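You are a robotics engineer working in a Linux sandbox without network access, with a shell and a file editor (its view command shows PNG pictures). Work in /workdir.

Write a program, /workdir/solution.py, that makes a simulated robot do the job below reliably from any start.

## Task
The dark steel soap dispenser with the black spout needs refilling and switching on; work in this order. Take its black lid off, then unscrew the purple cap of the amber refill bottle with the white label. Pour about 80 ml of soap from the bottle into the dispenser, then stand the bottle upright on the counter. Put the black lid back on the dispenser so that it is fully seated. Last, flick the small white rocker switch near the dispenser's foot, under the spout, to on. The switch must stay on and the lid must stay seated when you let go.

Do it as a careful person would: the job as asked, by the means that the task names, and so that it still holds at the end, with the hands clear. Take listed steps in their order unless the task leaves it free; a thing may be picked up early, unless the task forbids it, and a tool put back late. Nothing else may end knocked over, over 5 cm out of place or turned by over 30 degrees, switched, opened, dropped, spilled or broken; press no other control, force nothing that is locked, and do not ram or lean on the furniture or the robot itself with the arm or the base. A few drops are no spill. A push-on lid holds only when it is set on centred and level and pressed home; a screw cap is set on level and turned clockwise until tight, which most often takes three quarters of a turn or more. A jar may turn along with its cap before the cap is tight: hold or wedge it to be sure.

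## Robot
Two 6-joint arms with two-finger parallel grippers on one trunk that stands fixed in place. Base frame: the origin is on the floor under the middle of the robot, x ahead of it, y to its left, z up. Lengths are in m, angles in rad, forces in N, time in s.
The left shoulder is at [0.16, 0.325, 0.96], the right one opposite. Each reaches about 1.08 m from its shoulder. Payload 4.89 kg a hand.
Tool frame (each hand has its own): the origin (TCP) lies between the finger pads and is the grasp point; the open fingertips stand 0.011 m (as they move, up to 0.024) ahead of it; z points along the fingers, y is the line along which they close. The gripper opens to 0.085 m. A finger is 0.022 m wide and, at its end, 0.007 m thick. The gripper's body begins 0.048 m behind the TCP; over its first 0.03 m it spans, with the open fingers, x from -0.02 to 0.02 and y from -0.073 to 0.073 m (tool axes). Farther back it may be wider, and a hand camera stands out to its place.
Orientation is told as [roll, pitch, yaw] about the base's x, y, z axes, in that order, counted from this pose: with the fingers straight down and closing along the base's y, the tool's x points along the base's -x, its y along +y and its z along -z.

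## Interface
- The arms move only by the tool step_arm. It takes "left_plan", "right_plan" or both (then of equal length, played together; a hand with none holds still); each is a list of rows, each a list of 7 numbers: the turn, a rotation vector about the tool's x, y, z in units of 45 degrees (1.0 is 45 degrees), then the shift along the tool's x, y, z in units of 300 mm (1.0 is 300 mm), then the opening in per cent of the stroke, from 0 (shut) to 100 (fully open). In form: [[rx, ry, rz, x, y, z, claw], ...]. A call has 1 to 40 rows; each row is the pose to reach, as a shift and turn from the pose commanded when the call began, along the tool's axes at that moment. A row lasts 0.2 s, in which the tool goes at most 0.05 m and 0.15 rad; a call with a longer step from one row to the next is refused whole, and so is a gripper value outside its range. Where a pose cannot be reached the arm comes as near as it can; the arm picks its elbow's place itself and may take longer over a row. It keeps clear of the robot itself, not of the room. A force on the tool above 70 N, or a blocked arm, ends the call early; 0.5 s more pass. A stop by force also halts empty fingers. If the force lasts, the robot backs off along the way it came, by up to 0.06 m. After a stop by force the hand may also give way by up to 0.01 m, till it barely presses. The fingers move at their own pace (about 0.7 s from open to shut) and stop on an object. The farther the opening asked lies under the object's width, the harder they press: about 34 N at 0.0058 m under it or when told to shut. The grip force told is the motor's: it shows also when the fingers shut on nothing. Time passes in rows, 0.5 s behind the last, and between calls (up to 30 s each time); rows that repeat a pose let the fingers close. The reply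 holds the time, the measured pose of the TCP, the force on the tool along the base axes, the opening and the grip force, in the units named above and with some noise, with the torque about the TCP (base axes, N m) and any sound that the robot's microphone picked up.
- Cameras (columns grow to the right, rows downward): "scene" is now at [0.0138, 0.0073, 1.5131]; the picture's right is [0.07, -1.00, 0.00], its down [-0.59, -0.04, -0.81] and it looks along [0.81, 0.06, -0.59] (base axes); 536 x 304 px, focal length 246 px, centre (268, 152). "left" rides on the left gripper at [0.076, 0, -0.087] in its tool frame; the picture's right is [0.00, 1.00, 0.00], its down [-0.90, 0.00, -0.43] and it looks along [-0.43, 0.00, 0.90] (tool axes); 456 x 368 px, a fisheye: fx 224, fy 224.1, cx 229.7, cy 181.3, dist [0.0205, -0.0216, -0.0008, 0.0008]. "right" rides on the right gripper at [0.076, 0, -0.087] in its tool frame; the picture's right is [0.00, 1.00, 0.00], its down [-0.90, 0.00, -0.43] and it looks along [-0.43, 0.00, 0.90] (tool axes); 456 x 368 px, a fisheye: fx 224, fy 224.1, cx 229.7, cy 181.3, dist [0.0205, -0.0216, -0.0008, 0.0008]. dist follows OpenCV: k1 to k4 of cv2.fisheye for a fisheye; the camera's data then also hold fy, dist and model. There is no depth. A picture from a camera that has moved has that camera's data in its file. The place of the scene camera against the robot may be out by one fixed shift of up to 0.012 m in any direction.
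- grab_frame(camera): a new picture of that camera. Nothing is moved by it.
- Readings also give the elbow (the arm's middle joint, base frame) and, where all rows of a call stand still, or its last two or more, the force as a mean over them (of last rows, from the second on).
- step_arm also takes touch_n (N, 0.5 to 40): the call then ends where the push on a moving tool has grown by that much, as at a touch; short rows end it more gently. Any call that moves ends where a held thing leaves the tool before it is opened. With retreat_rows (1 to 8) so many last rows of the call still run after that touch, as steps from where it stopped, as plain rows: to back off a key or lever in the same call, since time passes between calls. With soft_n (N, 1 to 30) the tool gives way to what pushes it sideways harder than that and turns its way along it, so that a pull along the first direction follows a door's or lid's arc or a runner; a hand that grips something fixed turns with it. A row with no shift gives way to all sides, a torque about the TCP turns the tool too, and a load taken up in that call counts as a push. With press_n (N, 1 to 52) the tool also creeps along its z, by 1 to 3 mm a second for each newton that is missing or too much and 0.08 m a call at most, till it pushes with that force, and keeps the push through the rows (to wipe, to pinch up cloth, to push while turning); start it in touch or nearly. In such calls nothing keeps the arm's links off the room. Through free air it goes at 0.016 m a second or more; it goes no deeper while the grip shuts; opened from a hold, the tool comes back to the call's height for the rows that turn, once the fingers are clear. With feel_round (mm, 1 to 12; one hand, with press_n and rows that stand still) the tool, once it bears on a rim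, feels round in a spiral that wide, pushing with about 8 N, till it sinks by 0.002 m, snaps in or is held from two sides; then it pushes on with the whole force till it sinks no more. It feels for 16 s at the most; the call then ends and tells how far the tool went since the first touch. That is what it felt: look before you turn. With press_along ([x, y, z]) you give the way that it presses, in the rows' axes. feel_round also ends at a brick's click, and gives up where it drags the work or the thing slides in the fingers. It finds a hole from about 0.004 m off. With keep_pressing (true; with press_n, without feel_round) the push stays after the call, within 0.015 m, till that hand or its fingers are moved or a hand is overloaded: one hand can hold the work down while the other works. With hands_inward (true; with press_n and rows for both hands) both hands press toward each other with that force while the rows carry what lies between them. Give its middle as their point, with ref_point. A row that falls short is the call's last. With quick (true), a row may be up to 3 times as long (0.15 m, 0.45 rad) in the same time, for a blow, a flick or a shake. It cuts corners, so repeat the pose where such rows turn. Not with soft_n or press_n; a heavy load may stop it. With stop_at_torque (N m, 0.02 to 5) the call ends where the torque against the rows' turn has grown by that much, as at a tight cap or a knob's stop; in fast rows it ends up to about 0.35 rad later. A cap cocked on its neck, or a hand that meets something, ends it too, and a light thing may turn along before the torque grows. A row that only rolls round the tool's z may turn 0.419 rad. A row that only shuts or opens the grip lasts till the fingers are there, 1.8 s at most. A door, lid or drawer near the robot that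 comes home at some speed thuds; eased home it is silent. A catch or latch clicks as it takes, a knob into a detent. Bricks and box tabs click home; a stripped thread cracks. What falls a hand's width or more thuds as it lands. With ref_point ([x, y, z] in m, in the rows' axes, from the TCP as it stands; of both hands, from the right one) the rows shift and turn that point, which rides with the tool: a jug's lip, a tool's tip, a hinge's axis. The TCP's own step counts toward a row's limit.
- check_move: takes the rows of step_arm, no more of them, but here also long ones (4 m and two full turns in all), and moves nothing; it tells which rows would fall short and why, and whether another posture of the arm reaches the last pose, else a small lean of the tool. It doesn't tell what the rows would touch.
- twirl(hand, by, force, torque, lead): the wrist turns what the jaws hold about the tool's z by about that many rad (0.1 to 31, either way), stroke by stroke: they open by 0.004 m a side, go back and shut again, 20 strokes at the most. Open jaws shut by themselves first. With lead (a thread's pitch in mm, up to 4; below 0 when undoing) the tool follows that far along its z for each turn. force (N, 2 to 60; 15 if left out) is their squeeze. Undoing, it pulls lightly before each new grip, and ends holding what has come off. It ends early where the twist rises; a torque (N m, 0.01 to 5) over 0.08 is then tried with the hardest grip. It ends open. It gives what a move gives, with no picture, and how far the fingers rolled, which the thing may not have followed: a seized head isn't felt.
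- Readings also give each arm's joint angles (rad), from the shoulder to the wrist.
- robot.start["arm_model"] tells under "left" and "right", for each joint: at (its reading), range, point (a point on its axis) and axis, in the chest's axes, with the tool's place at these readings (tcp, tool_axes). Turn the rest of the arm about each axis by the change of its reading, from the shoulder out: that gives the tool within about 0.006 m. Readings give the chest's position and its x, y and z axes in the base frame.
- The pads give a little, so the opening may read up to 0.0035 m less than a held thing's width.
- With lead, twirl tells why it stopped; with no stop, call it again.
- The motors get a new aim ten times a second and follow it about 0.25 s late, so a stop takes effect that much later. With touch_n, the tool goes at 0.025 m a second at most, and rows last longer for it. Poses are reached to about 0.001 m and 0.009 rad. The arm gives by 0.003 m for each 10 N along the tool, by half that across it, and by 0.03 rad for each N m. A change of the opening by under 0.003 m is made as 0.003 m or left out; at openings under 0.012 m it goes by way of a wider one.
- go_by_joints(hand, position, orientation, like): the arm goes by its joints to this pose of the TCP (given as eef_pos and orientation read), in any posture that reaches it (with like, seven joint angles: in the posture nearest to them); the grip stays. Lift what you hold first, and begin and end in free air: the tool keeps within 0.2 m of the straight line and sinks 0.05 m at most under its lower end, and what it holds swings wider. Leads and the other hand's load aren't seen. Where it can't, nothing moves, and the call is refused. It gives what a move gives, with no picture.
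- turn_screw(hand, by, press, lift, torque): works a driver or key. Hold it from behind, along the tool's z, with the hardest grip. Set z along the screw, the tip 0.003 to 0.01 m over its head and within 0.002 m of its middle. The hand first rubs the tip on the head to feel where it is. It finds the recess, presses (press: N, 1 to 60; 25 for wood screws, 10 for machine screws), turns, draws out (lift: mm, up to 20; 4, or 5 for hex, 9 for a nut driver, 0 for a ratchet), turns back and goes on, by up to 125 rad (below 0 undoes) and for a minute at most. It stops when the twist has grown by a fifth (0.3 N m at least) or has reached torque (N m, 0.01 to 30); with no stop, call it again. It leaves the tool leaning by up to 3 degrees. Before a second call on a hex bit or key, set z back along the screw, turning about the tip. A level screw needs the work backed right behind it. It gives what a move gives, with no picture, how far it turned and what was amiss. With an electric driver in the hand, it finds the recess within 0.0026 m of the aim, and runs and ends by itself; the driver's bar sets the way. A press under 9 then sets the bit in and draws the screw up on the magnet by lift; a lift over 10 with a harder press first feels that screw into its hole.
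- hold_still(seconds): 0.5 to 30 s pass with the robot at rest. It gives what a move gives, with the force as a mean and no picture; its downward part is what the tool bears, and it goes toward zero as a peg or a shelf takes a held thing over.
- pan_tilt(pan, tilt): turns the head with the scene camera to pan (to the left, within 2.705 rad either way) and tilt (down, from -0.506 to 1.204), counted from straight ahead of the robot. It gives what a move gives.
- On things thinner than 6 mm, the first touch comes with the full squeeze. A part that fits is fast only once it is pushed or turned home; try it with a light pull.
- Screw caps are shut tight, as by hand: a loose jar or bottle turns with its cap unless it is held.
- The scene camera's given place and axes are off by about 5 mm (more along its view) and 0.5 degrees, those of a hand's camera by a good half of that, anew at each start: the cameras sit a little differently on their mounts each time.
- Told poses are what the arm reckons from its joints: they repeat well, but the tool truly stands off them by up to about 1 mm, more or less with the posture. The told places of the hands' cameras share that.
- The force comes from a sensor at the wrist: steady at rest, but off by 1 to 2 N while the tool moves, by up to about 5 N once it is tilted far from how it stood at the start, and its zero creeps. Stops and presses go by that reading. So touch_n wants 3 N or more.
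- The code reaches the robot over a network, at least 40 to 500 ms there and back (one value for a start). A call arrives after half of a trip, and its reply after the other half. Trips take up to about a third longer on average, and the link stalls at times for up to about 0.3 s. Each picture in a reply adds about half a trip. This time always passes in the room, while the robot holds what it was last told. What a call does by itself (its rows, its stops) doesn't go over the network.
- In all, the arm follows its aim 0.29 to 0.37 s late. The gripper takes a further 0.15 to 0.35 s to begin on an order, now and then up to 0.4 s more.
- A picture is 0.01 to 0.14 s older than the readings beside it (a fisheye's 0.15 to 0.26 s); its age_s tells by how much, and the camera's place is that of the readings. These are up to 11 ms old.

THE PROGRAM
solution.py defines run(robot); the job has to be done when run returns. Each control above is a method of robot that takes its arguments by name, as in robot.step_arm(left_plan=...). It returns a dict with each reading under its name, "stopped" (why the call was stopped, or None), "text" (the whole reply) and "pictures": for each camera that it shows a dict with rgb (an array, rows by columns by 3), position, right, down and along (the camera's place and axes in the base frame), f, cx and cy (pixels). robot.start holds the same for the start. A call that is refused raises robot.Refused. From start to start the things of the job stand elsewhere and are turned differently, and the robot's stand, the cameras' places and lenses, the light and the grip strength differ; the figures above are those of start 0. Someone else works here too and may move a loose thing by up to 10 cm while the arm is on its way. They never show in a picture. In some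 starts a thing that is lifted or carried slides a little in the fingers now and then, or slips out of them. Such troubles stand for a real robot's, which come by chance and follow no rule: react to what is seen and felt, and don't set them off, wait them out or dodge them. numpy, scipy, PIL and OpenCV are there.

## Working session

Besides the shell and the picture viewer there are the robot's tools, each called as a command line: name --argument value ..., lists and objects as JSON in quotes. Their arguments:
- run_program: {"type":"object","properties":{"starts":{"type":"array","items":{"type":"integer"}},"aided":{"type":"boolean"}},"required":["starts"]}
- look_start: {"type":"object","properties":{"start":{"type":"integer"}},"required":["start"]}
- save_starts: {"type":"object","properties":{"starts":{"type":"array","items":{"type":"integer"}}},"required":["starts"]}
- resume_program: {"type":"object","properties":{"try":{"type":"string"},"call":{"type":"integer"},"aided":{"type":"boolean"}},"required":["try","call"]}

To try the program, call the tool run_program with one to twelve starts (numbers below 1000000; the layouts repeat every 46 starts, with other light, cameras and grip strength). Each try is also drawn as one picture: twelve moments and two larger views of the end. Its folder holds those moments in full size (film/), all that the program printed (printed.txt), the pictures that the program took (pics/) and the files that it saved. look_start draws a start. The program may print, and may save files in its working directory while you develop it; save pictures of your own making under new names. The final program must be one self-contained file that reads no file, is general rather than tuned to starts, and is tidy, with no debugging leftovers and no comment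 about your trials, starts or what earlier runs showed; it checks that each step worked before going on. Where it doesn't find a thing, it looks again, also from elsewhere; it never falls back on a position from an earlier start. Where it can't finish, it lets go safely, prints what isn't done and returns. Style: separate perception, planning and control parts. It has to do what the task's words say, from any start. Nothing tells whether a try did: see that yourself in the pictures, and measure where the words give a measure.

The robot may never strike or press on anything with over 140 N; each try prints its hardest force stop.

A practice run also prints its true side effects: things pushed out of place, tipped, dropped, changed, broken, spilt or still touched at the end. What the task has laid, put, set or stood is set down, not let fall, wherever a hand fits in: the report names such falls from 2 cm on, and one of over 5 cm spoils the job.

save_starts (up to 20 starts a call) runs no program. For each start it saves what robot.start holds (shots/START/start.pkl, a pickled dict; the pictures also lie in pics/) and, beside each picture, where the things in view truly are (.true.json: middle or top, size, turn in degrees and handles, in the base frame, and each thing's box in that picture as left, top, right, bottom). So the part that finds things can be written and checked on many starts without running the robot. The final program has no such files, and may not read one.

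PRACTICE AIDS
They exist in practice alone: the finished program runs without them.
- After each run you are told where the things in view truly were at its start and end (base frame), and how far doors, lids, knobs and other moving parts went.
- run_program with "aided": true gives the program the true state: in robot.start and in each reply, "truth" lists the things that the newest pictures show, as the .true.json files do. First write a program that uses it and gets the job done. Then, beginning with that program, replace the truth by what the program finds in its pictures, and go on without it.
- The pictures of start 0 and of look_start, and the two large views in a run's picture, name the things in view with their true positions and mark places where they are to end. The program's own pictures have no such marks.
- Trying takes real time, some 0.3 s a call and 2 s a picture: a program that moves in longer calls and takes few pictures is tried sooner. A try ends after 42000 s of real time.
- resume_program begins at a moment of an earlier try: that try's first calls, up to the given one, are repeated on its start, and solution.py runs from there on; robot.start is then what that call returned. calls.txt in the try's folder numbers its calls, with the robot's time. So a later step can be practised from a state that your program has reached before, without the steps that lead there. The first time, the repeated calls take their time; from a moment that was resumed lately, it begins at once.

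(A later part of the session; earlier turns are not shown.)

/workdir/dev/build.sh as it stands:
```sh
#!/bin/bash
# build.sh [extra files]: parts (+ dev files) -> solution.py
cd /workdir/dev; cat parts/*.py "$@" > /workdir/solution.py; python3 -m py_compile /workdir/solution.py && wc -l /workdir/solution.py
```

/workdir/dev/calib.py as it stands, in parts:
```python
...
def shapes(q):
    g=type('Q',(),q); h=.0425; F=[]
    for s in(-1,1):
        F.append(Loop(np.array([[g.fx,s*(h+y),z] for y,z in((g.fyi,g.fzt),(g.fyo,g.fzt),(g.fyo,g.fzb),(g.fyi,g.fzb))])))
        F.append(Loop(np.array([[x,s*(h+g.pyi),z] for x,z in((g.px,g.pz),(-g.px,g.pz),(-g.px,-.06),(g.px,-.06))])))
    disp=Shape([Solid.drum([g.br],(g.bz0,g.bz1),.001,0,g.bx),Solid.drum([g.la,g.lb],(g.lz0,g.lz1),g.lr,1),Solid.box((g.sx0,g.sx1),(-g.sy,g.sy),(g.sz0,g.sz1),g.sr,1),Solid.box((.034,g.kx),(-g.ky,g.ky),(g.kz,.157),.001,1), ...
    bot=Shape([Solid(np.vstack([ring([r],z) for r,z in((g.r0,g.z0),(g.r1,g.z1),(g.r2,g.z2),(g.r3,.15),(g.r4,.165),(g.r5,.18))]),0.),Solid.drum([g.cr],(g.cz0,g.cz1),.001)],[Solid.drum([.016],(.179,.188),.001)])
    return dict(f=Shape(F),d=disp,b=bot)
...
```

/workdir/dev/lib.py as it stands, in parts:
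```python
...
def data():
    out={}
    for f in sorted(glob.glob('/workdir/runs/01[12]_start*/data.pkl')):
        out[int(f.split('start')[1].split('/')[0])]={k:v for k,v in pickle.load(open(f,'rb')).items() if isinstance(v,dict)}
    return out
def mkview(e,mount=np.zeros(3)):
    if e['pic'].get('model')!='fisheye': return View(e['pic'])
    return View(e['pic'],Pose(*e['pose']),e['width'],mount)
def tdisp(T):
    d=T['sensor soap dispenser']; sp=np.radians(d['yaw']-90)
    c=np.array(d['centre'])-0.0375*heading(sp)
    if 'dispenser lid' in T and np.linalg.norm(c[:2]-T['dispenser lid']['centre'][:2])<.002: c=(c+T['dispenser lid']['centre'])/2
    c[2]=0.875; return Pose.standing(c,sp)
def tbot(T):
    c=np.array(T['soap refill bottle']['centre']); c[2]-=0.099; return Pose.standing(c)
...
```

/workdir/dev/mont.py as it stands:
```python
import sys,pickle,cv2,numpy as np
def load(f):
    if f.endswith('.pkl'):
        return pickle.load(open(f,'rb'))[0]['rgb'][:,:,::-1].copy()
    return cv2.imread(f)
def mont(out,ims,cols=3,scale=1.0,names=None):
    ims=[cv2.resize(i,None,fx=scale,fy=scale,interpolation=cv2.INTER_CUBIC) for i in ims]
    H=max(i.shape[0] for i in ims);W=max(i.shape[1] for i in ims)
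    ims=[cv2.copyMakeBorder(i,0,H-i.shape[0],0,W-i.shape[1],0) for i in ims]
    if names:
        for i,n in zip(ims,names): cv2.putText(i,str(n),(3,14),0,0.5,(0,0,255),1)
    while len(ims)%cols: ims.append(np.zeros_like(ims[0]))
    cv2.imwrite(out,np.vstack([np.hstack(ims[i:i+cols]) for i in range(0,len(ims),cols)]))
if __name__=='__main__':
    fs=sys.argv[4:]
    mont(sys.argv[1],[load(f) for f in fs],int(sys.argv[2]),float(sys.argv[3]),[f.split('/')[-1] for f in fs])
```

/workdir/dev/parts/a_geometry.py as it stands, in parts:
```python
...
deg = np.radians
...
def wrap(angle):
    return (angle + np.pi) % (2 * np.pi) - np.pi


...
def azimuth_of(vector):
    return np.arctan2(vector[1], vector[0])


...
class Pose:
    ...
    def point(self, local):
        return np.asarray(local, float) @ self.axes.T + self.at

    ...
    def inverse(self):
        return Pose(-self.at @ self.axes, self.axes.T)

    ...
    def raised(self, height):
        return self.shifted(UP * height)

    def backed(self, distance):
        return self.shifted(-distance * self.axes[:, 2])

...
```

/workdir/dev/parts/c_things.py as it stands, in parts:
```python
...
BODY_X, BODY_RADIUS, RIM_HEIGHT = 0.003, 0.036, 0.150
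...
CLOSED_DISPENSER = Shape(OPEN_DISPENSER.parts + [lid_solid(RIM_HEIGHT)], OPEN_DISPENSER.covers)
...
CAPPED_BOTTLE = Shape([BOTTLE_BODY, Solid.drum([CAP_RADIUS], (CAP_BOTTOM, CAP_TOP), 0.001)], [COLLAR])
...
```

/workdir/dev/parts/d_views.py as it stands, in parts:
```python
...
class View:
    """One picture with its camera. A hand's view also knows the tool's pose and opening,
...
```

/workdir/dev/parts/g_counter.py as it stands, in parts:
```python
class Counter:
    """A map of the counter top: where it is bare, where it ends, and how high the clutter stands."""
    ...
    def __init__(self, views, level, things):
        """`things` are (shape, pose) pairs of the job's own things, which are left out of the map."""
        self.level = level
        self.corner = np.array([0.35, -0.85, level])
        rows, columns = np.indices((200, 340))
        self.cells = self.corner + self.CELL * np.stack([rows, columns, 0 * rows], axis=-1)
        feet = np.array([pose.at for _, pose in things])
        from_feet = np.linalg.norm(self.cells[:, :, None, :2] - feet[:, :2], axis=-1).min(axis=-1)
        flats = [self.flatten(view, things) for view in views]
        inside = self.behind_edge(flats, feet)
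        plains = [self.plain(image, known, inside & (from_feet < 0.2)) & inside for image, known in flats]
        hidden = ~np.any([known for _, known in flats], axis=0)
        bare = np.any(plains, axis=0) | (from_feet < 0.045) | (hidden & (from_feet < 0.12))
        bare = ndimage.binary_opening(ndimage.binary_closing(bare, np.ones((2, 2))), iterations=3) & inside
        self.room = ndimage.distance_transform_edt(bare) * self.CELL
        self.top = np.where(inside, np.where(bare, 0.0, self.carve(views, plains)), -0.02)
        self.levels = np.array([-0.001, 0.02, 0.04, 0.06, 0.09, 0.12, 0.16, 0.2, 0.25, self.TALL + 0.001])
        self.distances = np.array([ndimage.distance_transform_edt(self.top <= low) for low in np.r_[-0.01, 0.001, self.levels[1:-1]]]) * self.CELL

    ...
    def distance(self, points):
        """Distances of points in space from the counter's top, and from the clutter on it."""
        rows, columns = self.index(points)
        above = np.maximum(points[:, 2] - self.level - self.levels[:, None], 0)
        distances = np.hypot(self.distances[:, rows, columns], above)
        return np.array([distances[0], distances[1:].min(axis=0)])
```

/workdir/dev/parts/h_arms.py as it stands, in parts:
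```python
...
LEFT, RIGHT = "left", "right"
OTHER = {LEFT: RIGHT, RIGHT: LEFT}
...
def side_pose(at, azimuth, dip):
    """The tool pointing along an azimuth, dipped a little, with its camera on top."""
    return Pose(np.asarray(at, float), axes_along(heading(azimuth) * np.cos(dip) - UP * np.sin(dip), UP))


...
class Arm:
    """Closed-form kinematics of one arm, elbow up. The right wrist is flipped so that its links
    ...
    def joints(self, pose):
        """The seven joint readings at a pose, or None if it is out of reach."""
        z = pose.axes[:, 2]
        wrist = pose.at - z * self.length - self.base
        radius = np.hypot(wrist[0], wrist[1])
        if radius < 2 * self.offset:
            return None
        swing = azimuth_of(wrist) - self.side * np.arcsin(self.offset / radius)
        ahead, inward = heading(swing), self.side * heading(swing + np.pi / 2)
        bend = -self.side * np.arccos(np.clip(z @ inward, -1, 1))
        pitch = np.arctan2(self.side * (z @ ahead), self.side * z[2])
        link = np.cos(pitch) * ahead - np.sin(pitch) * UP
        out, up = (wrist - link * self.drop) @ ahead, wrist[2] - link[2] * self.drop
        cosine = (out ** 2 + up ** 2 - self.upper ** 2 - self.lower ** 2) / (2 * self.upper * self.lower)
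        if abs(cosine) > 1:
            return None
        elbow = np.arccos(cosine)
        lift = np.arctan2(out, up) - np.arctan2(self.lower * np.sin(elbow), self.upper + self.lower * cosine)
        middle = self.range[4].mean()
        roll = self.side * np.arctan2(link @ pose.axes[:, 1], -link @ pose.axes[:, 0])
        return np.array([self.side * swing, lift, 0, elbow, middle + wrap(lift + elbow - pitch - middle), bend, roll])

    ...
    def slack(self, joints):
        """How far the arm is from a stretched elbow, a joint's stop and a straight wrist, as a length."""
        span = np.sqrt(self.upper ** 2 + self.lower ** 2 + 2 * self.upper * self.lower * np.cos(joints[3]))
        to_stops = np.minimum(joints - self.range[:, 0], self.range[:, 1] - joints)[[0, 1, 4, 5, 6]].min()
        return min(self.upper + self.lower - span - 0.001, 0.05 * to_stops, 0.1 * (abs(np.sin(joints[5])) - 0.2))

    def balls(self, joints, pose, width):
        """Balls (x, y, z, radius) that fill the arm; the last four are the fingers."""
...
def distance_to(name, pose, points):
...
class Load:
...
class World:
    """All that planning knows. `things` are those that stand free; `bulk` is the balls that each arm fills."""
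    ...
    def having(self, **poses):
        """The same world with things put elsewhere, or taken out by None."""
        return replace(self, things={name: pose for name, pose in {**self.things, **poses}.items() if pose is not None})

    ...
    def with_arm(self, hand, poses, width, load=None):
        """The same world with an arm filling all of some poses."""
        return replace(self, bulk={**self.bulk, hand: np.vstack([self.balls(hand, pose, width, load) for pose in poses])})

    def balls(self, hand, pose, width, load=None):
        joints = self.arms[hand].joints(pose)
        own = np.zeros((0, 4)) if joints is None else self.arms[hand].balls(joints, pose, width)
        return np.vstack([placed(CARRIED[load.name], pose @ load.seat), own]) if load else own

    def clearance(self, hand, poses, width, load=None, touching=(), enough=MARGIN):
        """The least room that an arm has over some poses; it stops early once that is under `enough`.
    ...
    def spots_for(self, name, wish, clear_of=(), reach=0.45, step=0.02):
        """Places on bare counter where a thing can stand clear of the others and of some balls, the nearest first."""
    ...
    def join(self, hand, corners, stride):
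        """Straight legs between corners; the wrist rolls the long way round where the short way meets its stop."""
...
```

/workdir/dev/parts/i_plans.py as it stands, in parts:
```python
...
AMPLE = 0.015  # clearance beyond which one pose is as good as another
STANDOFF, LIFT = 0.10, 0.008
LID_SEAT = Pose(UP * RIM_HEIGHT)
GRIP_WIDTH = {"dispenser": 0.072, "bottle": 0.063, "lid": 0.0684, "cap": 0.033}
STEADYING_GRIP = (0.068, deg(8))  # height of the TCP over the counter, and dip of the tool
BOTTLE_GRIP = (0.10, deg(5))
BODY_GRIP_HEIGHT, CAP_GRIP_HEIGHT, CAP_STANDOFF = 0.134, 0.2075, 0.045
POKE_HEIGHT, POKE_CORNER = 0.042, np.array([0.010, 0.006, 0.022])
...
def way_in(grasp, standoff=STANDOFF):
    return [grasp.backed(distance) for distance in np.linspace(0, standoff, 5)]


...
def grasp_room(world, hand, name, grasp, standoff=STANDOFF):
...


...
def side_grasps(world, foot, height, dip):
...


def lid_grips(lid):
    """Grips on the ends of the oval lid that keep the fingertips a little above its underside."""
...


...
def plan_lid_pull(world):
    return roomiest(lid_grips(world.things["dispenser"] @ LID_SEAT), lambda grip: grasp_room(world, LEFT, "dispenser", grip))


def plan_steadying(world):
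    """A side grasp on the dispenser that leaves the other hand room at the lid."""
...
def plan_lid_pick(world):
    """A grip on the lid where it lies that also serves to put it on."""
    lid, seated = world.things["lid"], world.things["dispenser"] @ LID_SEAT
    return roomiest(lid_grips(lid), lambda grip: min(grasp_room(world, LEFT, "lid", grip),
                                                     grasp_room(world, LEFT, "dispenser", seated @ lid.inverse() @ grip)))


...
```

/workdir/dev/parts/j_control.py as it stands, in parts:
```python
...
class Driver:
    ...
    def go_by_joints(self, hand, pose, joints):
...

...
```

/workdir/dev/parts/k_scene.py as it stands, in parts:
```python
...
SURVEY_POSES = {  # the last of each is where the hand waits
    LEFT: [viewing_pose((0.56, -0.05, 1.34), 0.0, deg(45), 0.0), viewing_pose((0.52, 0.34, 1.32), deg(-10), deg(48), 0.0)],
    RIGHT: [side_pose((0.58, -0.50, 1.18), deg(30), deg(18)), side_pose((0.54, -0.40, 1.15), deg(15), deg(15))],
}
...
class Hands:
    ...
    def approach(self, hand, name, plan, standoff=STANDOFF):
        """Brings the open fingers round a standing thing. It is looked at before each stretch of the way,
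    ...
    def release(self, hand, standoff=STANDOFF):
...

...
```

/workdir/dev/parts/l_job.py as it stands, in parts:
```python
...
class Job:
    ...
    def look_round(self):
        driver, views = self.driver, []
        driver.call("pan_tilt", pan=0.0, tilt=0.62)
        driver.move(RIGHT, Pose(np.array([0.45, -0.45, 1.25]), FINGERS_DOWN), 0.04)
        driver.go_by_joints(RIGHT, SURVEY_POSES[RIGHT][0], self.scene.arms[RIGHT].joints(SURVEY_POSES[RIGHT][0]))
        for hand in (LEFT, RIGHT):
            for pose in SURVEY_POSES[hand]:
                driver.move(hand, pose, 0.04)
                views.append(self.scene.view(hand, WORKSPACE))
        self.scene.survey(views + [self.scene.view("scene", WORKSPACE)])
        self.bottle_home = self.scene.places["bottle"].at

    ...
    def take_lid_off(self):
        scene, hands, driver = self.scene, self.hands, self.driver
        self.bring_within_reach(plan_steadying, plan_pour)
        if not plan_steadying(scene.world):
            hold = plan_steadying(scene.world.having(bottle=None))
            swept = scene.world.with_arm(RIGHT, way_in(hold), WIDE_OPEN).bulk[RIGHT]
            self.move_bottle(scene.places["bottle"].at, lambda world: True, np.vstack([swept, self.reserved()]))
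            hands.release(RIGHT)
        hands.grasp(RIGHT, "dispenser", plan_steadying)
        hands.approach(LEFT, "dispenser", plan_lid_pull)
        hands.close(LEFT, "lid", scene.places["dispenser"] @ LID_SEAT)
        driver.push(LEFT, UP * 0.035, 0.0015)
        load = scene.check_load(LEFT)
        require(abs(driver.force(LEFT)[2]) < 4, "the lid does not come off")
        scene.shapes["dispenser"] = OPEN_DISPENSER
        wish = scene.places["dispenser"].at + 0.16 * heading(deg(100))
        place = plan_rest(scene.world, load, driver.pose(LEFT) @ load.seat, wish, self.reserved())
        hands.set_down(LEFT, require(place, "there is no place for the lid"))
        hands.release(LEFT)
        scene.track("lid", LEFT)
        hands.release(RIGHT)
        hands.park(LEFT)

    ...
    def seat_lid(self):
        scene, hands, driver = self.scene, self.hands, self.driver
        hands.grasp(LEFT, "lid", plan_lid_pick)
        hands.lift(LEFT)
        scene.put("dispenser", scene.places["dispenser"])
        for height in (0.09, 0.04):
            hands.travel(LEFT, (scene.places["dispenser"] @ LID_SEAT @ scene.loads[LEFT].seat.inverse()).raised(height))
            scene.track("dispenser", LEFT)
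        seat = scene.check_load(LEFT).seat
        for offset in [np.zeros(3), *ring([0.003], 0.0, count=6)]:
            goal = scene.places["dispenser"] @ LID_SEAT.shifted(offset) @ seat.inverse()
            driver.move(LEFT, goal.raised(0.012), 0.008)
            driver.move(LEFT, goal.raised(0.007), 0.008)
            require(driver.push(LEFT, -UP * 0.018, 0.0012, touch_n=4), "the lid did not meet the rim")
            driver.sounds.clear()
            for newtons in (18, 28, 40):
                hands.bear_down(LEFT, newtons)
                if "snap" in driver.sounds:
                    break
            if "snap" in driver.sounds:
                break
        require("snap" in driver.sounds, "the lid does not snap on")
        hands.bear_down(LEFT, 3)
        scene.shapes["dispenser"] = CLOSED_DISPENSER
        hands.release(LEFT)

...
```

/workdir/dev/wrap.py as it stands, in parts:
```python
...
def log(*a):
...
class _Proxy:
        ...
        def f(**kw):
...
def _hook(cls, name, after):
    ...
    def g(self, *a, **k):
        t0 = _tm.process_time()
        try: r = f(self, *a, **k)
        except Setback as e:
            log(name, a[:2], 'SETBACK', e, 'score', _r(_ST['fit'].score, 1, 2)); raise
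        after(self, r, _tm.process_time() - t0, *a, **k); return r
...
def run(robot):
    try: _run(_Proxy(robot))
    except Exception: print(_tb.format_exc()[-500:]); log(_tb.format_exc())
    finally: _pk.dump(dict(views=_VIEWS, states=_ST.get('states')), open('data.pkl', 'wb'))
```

View /workdir/v/m.png

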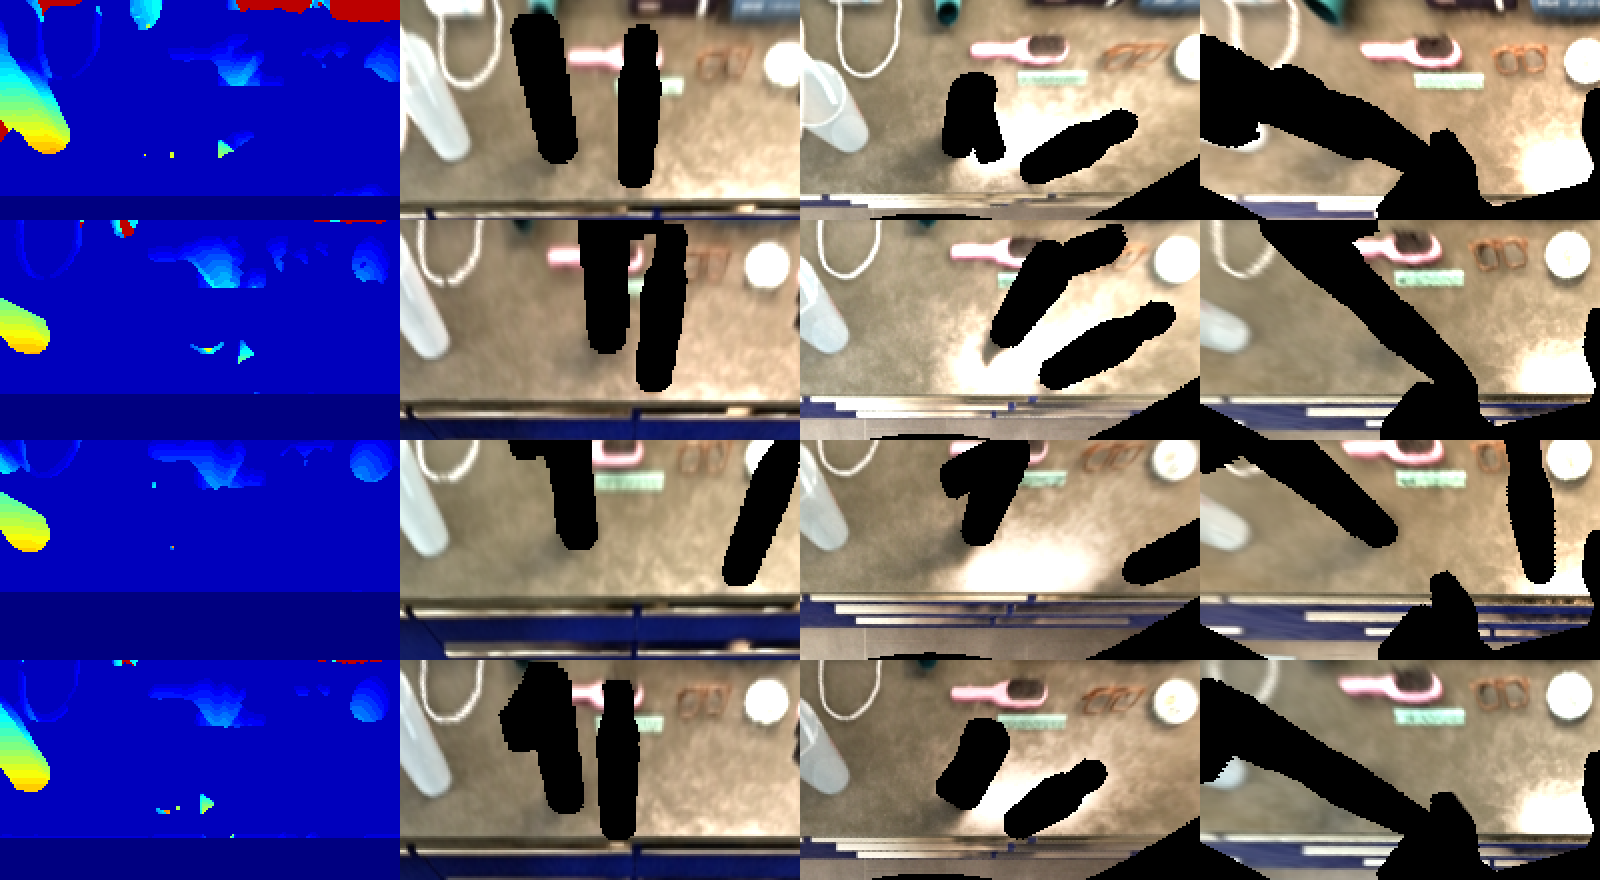

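```bash
cd /workdir/dev; python3 - <<'E'
p='parts/g_counter.py'; s=open(p).read()
s=s.replace('''        self.room =''','''        islands = ndimage.label(inside & ~bare)[0]
        bare |= inside & (np.bincount(islands.ravel())[islands] < 70) & (from_feet < 0.14)  # shadow or glare
        self.room =''')
open(p,'w').write(s)
E
sed -i 's/^D=data(); ims.*//' /tmp/t.py; cat > /tmp/t.py <<'E'
exec(open('/workdir/dev/lib.py').read())
D=data()
for st,d in D.items():
    if st not in (2,21,31,34,8,9): continue
    s=pickle.load(open(f'/workdir/shots/{st}/start.pkl','rb')); arms={h:Arm(s,h) for h in OTHER}
    views=[mkview(d[k]) for k in ('scene','sl','sr')]+[View(s['pictures']['scene'])]
    T=d['sr']['truth']; T={**d['scene']['truth'],**d['sl']['truth'],**T}
    disp,bot=tdisp(T),tbot(T)
    C=Counter(views,.875,[(CLOSED_DISPENSER,disp),(CAPPED_BOTTLE,bot)])
    W=World(arms,C,dict(dispenser=disp,bottle=bot)); out=[]
    def tm(f,*a):
        t=time.time(); r=f(*a); out.append(f'{f.__name__[5:]}:{"ok" if r else "NO"} {time.time()-t:.1f}'); return r
    a=tm(plan_steadying,W); b=tm(plan_pour,W)
    if not (b and plan_steadying(W.having(bottle=None))):
        p=tm(plan_dispenser_place,W,(plan_steadying,plan_pour))
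        if p: out.append(str(np.round(p.at-disp.at,2))+str(round(np.degrees(wrap(p.yaw-disp.yaw))))); W=W.having(dispenser=p)
    g=tm(plan_bottle_grasp,W); load=Load('bottle',g.inverse()@bot)
    p=tm(plan_bottle_place,W,load,W.spots_for('bottle',bot.at),plan_twist); out.append(str(p and p.at[:2].round(2)))
    sw=tm(plan_switching,W.having(bottle=None))
    if sw: out.append(f'{np.round(sw[1].at-W.things["dispenser"].at,2)[:2]} {np.degrees(wrap(sw[1].yaw-W.things["dispenser"].yaw)):.0f} {np.degrees(sw[2].angle):.0f}')
    print(st,*out)
E
python3 /tmp/t.py; ./build.sh wrap.py
```

```text
8 steadying:NO 0.0 pour:ok 0.0 bottle_grasp:ok 0.0 bottle_place:ok 0.1 [ 0.72 -0.03] switching:ok 0.1 [0. 0.] 15 -58
2 steadying:NO 0.0 pour:ok 0.0 dispenser_place:ok 0.2 [0. 0. 0.]45 bottle_grasp:ok 0.0 bottle_place:ok 0.0 [ 0.67 -0.06] switching:ok 0.1 [0. 0.] 0 -68
21 steadying:NO 0.0 pour:ok 0.0 bottle_grasp:ok 0.0 bottle_place:ok 0.0 [ 0.71 -0.05] switching:ok 0.0 [0. 0.] 0 -68
31 steadying:NO 0.0 pour:ok 0.0 bottle_grasp:ok 0.0 bottle_place:ok 0.1 [0.77 0.04] switching:ok 0.0 [0. 0.] 0 68
34 steadying:NO 0.0 pour:ok 0.0 bottle_grasp:ok 0.0 bottle_place:ok 0.0 [0.71 0.  ] switching:ok 0.0 [0. 0.] 0 68
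9 steadying:ok 0.0 pour:ok 0.0 bottle_grasp:ok 0.0 bottle_place:ok 0.1 [ 0.72 -0.03] switching:ok 0.1 [0. 0.] 15 78
1711 /workdir/solution.py
```

run_program --starts '[0]' --aided true

```text
start 0: the program ran to its end; ended at 22 s after 12 calls; force stops 0; side effects: none; picture: runs/017_start0/film.png
truly, at the start (base frame, m): sensor soap dispenser middle [0.819, 0.033, 0.961], turned 40.0 degrees; soap refill bottle middle [0.745, -0.325, 0.974], turned 112.0 degrees; counter top [1.03, -0.33, 0.875], turned 180.0 degrees
truly, at the end (base frame, m): sensor soap dispenser middle [0.819, 0.033, 0.961], turned 40.0 degrees; soap refill bottle middle [0.745, -0.325, 0.974], turned 112.0 degrees; counter top [1.03, -0.33, 0.875], turned 180.0 degrees; bottle cap middle [0.745, -0.325, 1.068], turned 112.0 degrees; dispenser lid middle [0.795, 0.062, 1.032], turned 40.0 degrees; water jug middle [0.832, 0.478, 0.945], turned 20.0 degrees
try: return step()
                ~~~~^^
  File "solution.py", line 1471, in take_lid_off
    hands.grasp(RIGHT, "dispenser", plan_steadying)
    ~~~~~~~~~~~^^^^^^^^^^^^^^^^^^^^^^^^^^^^^^^^^^^^
  File "solution.py", line 1367, in grasp
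    self.approach(hand, name, plan)
    ~~~~~~~~~~~~~^^^^^^^^^^^^^^^^^^
  File "solution.py", line 1345, in approach
    for stage in [None] * far + [1.0, 0.5, 0.0]:
                 ~~~~~~~^~~~~
TypeError: can't multiply sequence by non-int of type 'numpy.bool'
```

```bash
cd /workdir/dev; sed -i 's/for stage in \[None\] \* far + \[1.0, 0.5, 0.0\]:/for stage in (None, 1.0, 0.5, 0.0) if far else (1.0, 0.5, 0.0):/' parts/k_scene.py; ./build.sh wrap.py; cat > /tmp/t.py <<'E'
exec(open('/workdir/dev/lib.py').read())
D=data()
for st,d in D.items():
    if st not in (2,31,8): continue
    s=pickle.load(open(f'/workdir/shots/{st}/start.pkl','rb')); arms={h:Arm(s,h) for h in OTHER}
    views=[mkview(d[k]) for k in ('scene','sl','sr')]+[View(s['pictures']['scene'])]
    T=d['sr']['truth']; T={**d['scene']['truth'],**d['sl']['truth'],**T}
    disp,bot=tdisp(T),tbot(T)
    C=Counter(views,.875,[(CLOSED_DISPENSER,disp),(CAPPED_BOTTLE,bot)])
    W=World(arms,C,dict(dispenser=disp,bottle=bot)); out=[]
    print(st,np.degrees(disp.yaw))
    for g in sorted(side_grasps(W,disp.point((BODY_X,0,0)),*STEADYING_GRIP),key=lambda g:azimuth_of(g.axes[:,2])):
        j=arms[RIGHT].joints(g)
        if j is None: continue
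        W2=W.with_arm(RIGHT,[g],.072)
        print('  az %4.0f slack %.3f nob %.3f own %.3f'%(np.degrees(azimuth_of(g.axes[:,2])),arms[RIGHT].slack(j),W.having(bottle=None).clearance(RIGHT,way_in(g),.085,touching=['dispenser'],enough=-1),W.clearance(RIGHT,way_in(g),.085,touching=['dispenser'],enough=-1)),[round(float(W2.clearance(LEFT,way_in(x),.085,touching=['dispenser'],enough=-1)),3) for x in lid_grips(disp@LID_SEAT)[:2]])
E
python3 /tmp/t.py
```

```text
1711 /workdir/solution.py
8 -149.0
  az  -22 slack 0.004 nob -0.011 own -0.011 [0.015, 0.004]
  az  -12 slack 0.023 nob -0.015 own -0.015 [0.023, 0.002]
  az   -2 slack 0.034 nob 0.001 own 0.001 [0.031, 0.026]
  az    8 slack 0.045 nob -0.013 own -0.013 [0.034, 0.039]
  az   18 slack 0.057 nob -0.028 own -0.028 [0.034, 0.04]
  az   28 slack 0.059 nob -0.031 own -0.031 [0.034, 0.04]
  az   38 slack 0.060 nob -0.031 own -0.031 [0.034, 0.04]
  az   48 slack 0.059 nob -0.022 own -0.022 [0.034, 0.04]
  az   58 slack 0.057 nob -0.008 own -0.008 [0.034, 0.036]
  az   68 slack 0.043 nob 0.005 own 0.005 [0.028, 0.028]
  az   78 slack 0.026 nob 0.013 own -0.014 [0.02, 0.02]
  az   88 slack 0.010 nob -0.001 own -0.047 [0.012, 0.012]
2 -163.0
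  az  -10 slack 0.023 nob -0.015 own -0.015 [0.02, 0.003]
  az   -0 slack 0.034 nob -0.022 own -0.022 [0.02, 0.03]
  az   10 slack 0.045 nob -0.031 own -0.031 [0.02, 0.04]
  az   20 slack 0.056 nob -0.031 own -0.031 [0.02, 0.04]
  az   30 slack 0.057 nob -0.028 own -0.028 [0.02, 0.04]
  az   40 slack 0.058 nob -0.013 own -0.013 [0.02, 0.039]
  az   50 slack 0.057 nob -0.005 own -0.018 [0.02, 0.031]
  az   60 slack 0.055 nob -0.016 own -0.041 [0.02, 0.023]
  az   70 slack 0.044 nob -0.029 own -0.047 [0.015, 0.015]
  az   80 slack 0.027 nob -0.044 own -0.044 [0.008, 0.008]
  az   90 slack 0.010 nob -0.044 own -0.044 [0.002, 0.002]
31 117.0
  az   -7 slack 0.004 nob 0.004 own 0.004 [-1.0, -1.0]
  az    3 slack 0.036 nob 0.012 own 0.012 [-1.0, -1.0]
  az   13 slack 0.046 nob 0.014 own 0.014 [-1.0, -1.0]
  az   23 slack 0.048 nob 0.018 own 0.018 [-1.0, -1.0]
  az   33 slack 0.048 nob 0.019 own 0.019 [-1.0, -1.0]
  az   43 slack 0.048 nob 0.019 own 0.010 [-1.0, -1.0]
  az   53 slack 0.045 nob 0.019 own -0.036 [-1.0, -1.0]
  az   63 slack 0.031 nob 0.019 own -0.042 [-1.0, -1.0]
```

run_program --starts '[0]' --aided true

```text
start 0: the program ran to its end; ended at 22 s after 12 calls; force stops 0; side effects: none; picture: runs/018_start0/film.png
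truly, at the start (base frame, m): sensor soap dispenser middle [0.819, 0.033, 0.961], turned 40.0 degrees; soap refill bottle middle [0.745, -0.325, 0.974], turned 112.0 degrees; counter top [1.03, -0.33, 0.875], turned 180.0 degrees
truly, at the end (base frame, m): sensor soap dispenser middle [0.819, 0.033, 0.961], turned 40.0 degrees; soap refill bottle middle [0.745, -0.325, 0.974], turned 112.0 degrees; counter top [1.03, -0.33, 0.875], turned 180.0 degrees; bottle cap middle [0.745, -0.325, 1.068], turned 112.0 degrees; dispenser lid middle [0.795, 0.062, 1.032], turned 40.0 degrees; water jug middle [0.832, 0.478, 0.945], turned 20.0 degrees
pproach
    self.travel(hand, goal)
    ~~~~~~~~~~~^^^^^^^^^^^^
  File "solution.py", line 1669, in g
    try: r = f(self, *a, **k)
             ~^^^^^^^^^^^^^^^
  File "solution.py", line 1332, in travel
    self.driver.follow(hand, require(path, f"the {hand} hand has no free way")[1:] or [goal])
                             ~~~~~~~^^^^^^^^^^^^^^^^^^^^^^^^^^^^^^^^^^^^^^^^^^
  File "solution.py", line 1161, in require
    raise Setback(trouble)
<run_path>.Setback: the right hand has no free way
```

```bash
cd /workdir/dev; cat >> lib.py <<'E'
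def rundir(tag): return sorted(glob.glob(f'/workdir/runs/*{tag}*'))[-1]
def rec(tag): return pickle.load(open(rundir(tag)+'/data.pkl','rb'))
def rview(e): return View(e['pic'],Pose(*e['tool']),e['width'],e['mount']) if e['tool'] else View(e['pic'])
def world_of(st):
    arms={h:Arm(st['start'],h) for h in OTHER}; C=Counter.__new__(Counter); C.__dict__.update(st['counter'])
    W=World(arms,C,{n:Pose(*p) for n,p in st['places'].items()}); tools={h:Pose(*p) for h,p in st['tools'].items()}
    loads={h:l and Load(l[0],Pose(*l[1])) for h,l in st['loads'].items()}
    for h in OTHER: W=W.with_arm(h,[tools[h]],GRIP_WIDTH[loads[h].name] if loads[h] else st['opening'][h],loads[h] if loads[h] and loads[h].name not in W.things else None)
    return W,tools,loads
def why(W,hand,pose,width,load=None,touching=()):
    j=W.arms[hand].joints(pose)
    if j is None: return 'unreachable'
    b=W.balls(hand,pose,width,load); P,r=b[:,:3],b[:,3]; top,cl=W.counter.distance(P)-r
    g={'top':top,'clutter':cl,**{n:(distance_to(n,p,P)-r)[:-4 if n in touching else None] for n,p in W.things.items()}}
    o=W.bulk.get(OTHER[hand],())
    if len(o): g['other']=(cdist(P,o[:,:3])-r[:,None]-o[:,3]).min(axis=1)-.005
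    return {'slack':round(float(W.arms[hand].slack(j)),3),**{k:(round(float(v.min()),3),int(v.argmin())) for k,v in g.items()}}
def mapimg(C): return cv2.resize(cv2.applyColorMap(np.clip((C.top+.02)*750,0,255).astype(np.uint8),cv2.COLORMAP_JET)[20:150,30:310][::-1,::-1],None,fx=2,fy=2,interpolation=cv2.INTER_NEAREST)
E
cat > /tmp/t.py <<'E'
exec(open('/workdir/dev/lib.py').read())
print(open(rundir('018')+'/log.txt').read()[:900])
R=rec('018'); W,tools,loads=world_of(R['states'][-1][2]); print(R['states'][-1][2]['mounts'])
g=plan_steadying(W); print(g.at,g.axes[:,2])
for p in (tools[RIGHT],g.backed(.17).raised(.04),g.backed(.1)): print(why(W,RIGHT,p,.085))
ims=[mapimg(W.counter)]+[e['pic']['rgb'][...,::-1] for e in R['views'][:5]]
cv2.imwrite('/workdir/v/m.png',np.vstack([np.hstack([cv2.resize(i,(456,330)) for i in ims[k:k+3]]) for k in (0,3)]))
E
python3 /tmp/t.py
```

```text
[0 0] == look_round
[12 21] survey [('bottle', 'err [-1.5, -2.6, 2.7] yaw  lean 0.0'), ('dispenser', 'err [-0.4, -3.0, 1.4] yaw 0.2 lean 0.0')] 5.4s
[12 21] == take_lid_off
[12 21] travel ('right', Pose(at=array([0.62829914, 0.04790577, 1.00810229]), axes=array([[ 0.13899563,  0.05048458,  0.98900532],
       [ 0.0070261 , -0.99872484,  0.04999327],
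       [ 0.99026807,  0.        , -0.1391731 ]]))) SETBACK the right hand has no free way score 0.18
[12 21] SETBACK the right hand has no free way
[12 21] Traceback (most recent call last):
  File "solution.py", line 1709, in run
    try: _run(_Proxy(robot))
         ~~~~^^^^^^^^^^^^^^^
  File "solution.py", line 1609, in run
    step()
    ~~~~^^
  File "solution.py", line 1700, in g
    try: return step()
                ~~~~^^
  File "solution.py", line 1471, in take_lid_off
    hands.grasp(RIGHT, "dispenser", plan_steadying)
    ~~~~~~~~
{'left': array([ 0.0007,  0.0033, -0.0025]), 'right': array([ 0.0031, -0.0022, -0.0042])}
[0.7964 0.0564 0.9444] [ 0.989   0.05   -0.1392]
unreachable
{'slack': 0.037, 'top': (0.127, 34), 'clutter': (0.287, 34), 'bottle': (0.285, 6), 'dispenser': (0.129, 35), 'other': (0.248, 24)}
{'slack': 0.041, 'top': (0.071, 34), 'clutter': (0.215, 34), 'bottle': (0.232, 6), 'dispenser': (0.063, 35), 'other': (0.243, 12)}
```

View /workdir/v/m.png

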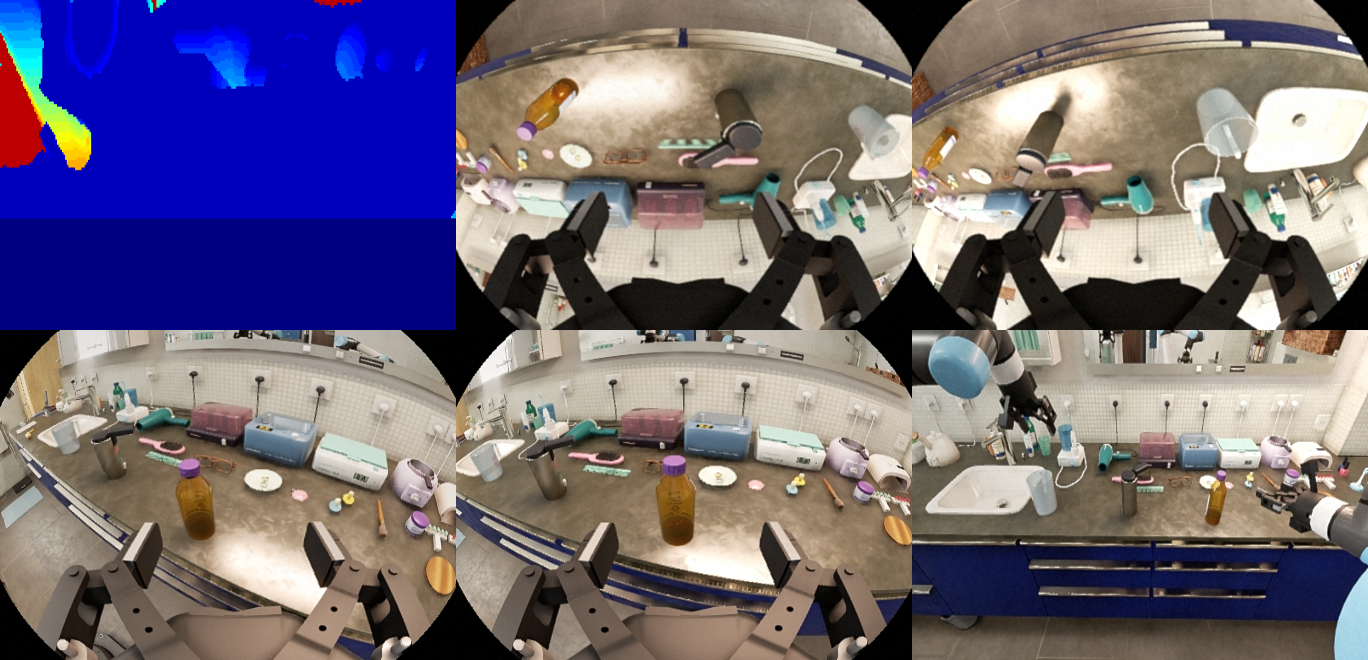

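```bash
cd /workdir/dev; python3 - <<'E'
p='parts/h_arms.py'; s=open(p).read()
s=s.replace("if radius < 2 * self.offset:","if radius < 1.7 * self.offset:"); open(p,'w').write(s)
p='parts/k_scene.py'; s=open(p).read()
s=s.replace("RIGHT: [side_pose((0.58, -0.50, 1.18), deg(30), deg(18)), side_pose((0.54, -0.40, 1.15), deg(15), deg(15))],","RIGHT: [side_pose((0.60, -0.22, 1.22), deg(15), deg(24)), side_pose((0.58, -0.44, 1.18), deg(22), deg(18))],")
open(p,'w').write(s)
p='parts/l_job.py'; s=open(p).read()
s=s.replace("driver.go_by_joints(RIGHT, SURVEY_POSES[RIGHT][0], self.scene.arms[RIGHT].joints(SURVEY_POSES[RIGHT][0]))","driver.go_by_joints(RIGHT, SURVEY_POSES[RIGHT][-1], self.scene.arms[RIGHT].joints(SURVEY_POSES[RIGHT][-1]))")
s=s.replace('hands.approach(LEFT, "dispenser", plan_lid_pull)','hands.approach(LEFT, "dispenser", plan_lid_pull, LID_STANDOFF)')
open(p,'w').write(s)
p='parts/i_plans.py'; s=open(p).read()
s=s.replace("STANDOFF, LIFT = 0.10, 0.008","STANDOFF, LID_STANDOFF, CAP_STANDOFF, LIFT = 0.10, 0.06, 0.045, 0.008")
s=s.replace("BODY_GRIP_HEIGHT, CAP_GRIP_HEIGHT, CAP_STANDOFF = 0.134, 0.2075, 0.045","BODY_GRIP_HEIGHT, CAP_GRIP_HEIGHT = 0.134, 0.2075")
s=s.replace('lambda grip: grasp_room(world, LEFT, "dispenser", grip))\n\n\ndef plan_steadying','lambda grip: grasp_room(world, LEFT, "dispenser", grip, LID_STANDOFF))\n\n\ndef plan_steadying')
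s=s.replace('seated @ lid.inverse() @ grip)))','seated @ lid.inverse() @ grip, LID_STANDOFF)))')
open(p,'w').write(s)
p='parts/l_job.py'; s=open(p).read()
s=s.replace("for height in (0.09, 0.04):","for height in (LID_STANDOFF, 0.035):")
s=s.replace("""        scene.shapes["dispenser"] = CLOSED_DISPENSER
        hands.release(LEFT)""","""        scene.shapes["dispenser"] = CLOSED_DISPENSER
        hands.release(LEFT, LID_STANDOFF)""")
open(p,'w').write(s)
p='wrap.py'; s=open(p).read()
s=s.replace("log(name, a[:2], 'SETBACK'","log(name, [x for x in a if isinstance(x, str)], 'SETBACK'").replace("print(_tb.format_exc()[-500:]); log(_tb.format_exc())","print(_tb.format_exc()[-100:]); log('\\n'.join(l for l in _tb.format_exc().split('\\n') if '^' not in l and 'File' not in l and 'f(self' not in l))")
open(p,'w').write(s)
E
./build.sh wrap.py
```

```text
1711 /workdir/solution.py
```

run_program --starts '[0]' --aided true

```text
start 0: the program ran to its end; ended at 261 s after 115 calls; force stops 0; side effects: none; picture: runs/019_start0/film.png
truly, at the start (base frame, m): sensor soap dispenser middle [0.819, 0.033, 0.961], turned 40.0 degrees; soap refill bottle middle [0.745, -0.325, 0.974], turned 112.0 degrees; counter top [1.03, -0.33, 0.875], turned 180.0 degrees
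truly, at the end (base frame, m): sensor soap dispenser middle [0.819, 0.033, 0.961], turned 40.0 degrees; soap refill bottle middle [0.902, -0.308, 0.974], turned 112.0 degrees; counter top [1.03, -0.33, 0.875], turned 180.0 degrees; dispenser lid middle [0.762, 0.227, 0.882], turned 40.0 degrees; bottle cap middle [0.723, 0.153, 0.883], turned 70.0 degrees; water jug middle [0.832, 0.478, 0.945], turned 20.0 degrees; care chest top drawer middle [0.852, 0.25, 0.77], slid to 0.0 (shut 0.0, open 0.36); hairbrush middle [1.006, 0.055, 0.895], turned -90.0 degrees; flosser hose middle [1.055, 0.41, 0.895]; comb middle [0.943, -0.03, 0.877], turned -90.0 degrees
truly, parts that move: care chest top drawer slides from 0 (shut) to 360 (open) mm: 0 at the start, 0 to 0 on the way, 0 at the end; care chest middle drawer slides from 0 (shut) to 360 (open) mm: 0 at the start, 0 to 0 on the way, 0 at the end; roller switch turns from -9 (shut) to 9 (open) degrees: -9 at the start, -9 to -9 on the way, -9 at the end; hair dryer switch slides from 0 (shut) to 22 (open) mm: 0 at the start, 0 to 0 on the way, 0 at the end; flosser dial turns from 0 (shut) to 160 (open) degrees: 0 at the start, 0 to 0 on the way, 0 at the end; jet button slides from 0 (shut) to 3 (open) mm: -0 at the start, -0 to -0 on the way, -0 at the end; makeup chest top drawer slides from 0 (shut) to 360 (open) mm: 0 at the start, 0 to 0 on the way, 0 at the end; dispenser switch turns from -9 (shut) to 9 (open) degrees: -9 at the start, -9 to -9 on the way, -9 at the end
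level (0.1178459810693527, 4.396015644073486)
level (0.01228585800662909, 8.926815032958984)
e 1161, in require
    raise Setback(trouble)
<run_path>.Setback: there is no room to reach the lid
```

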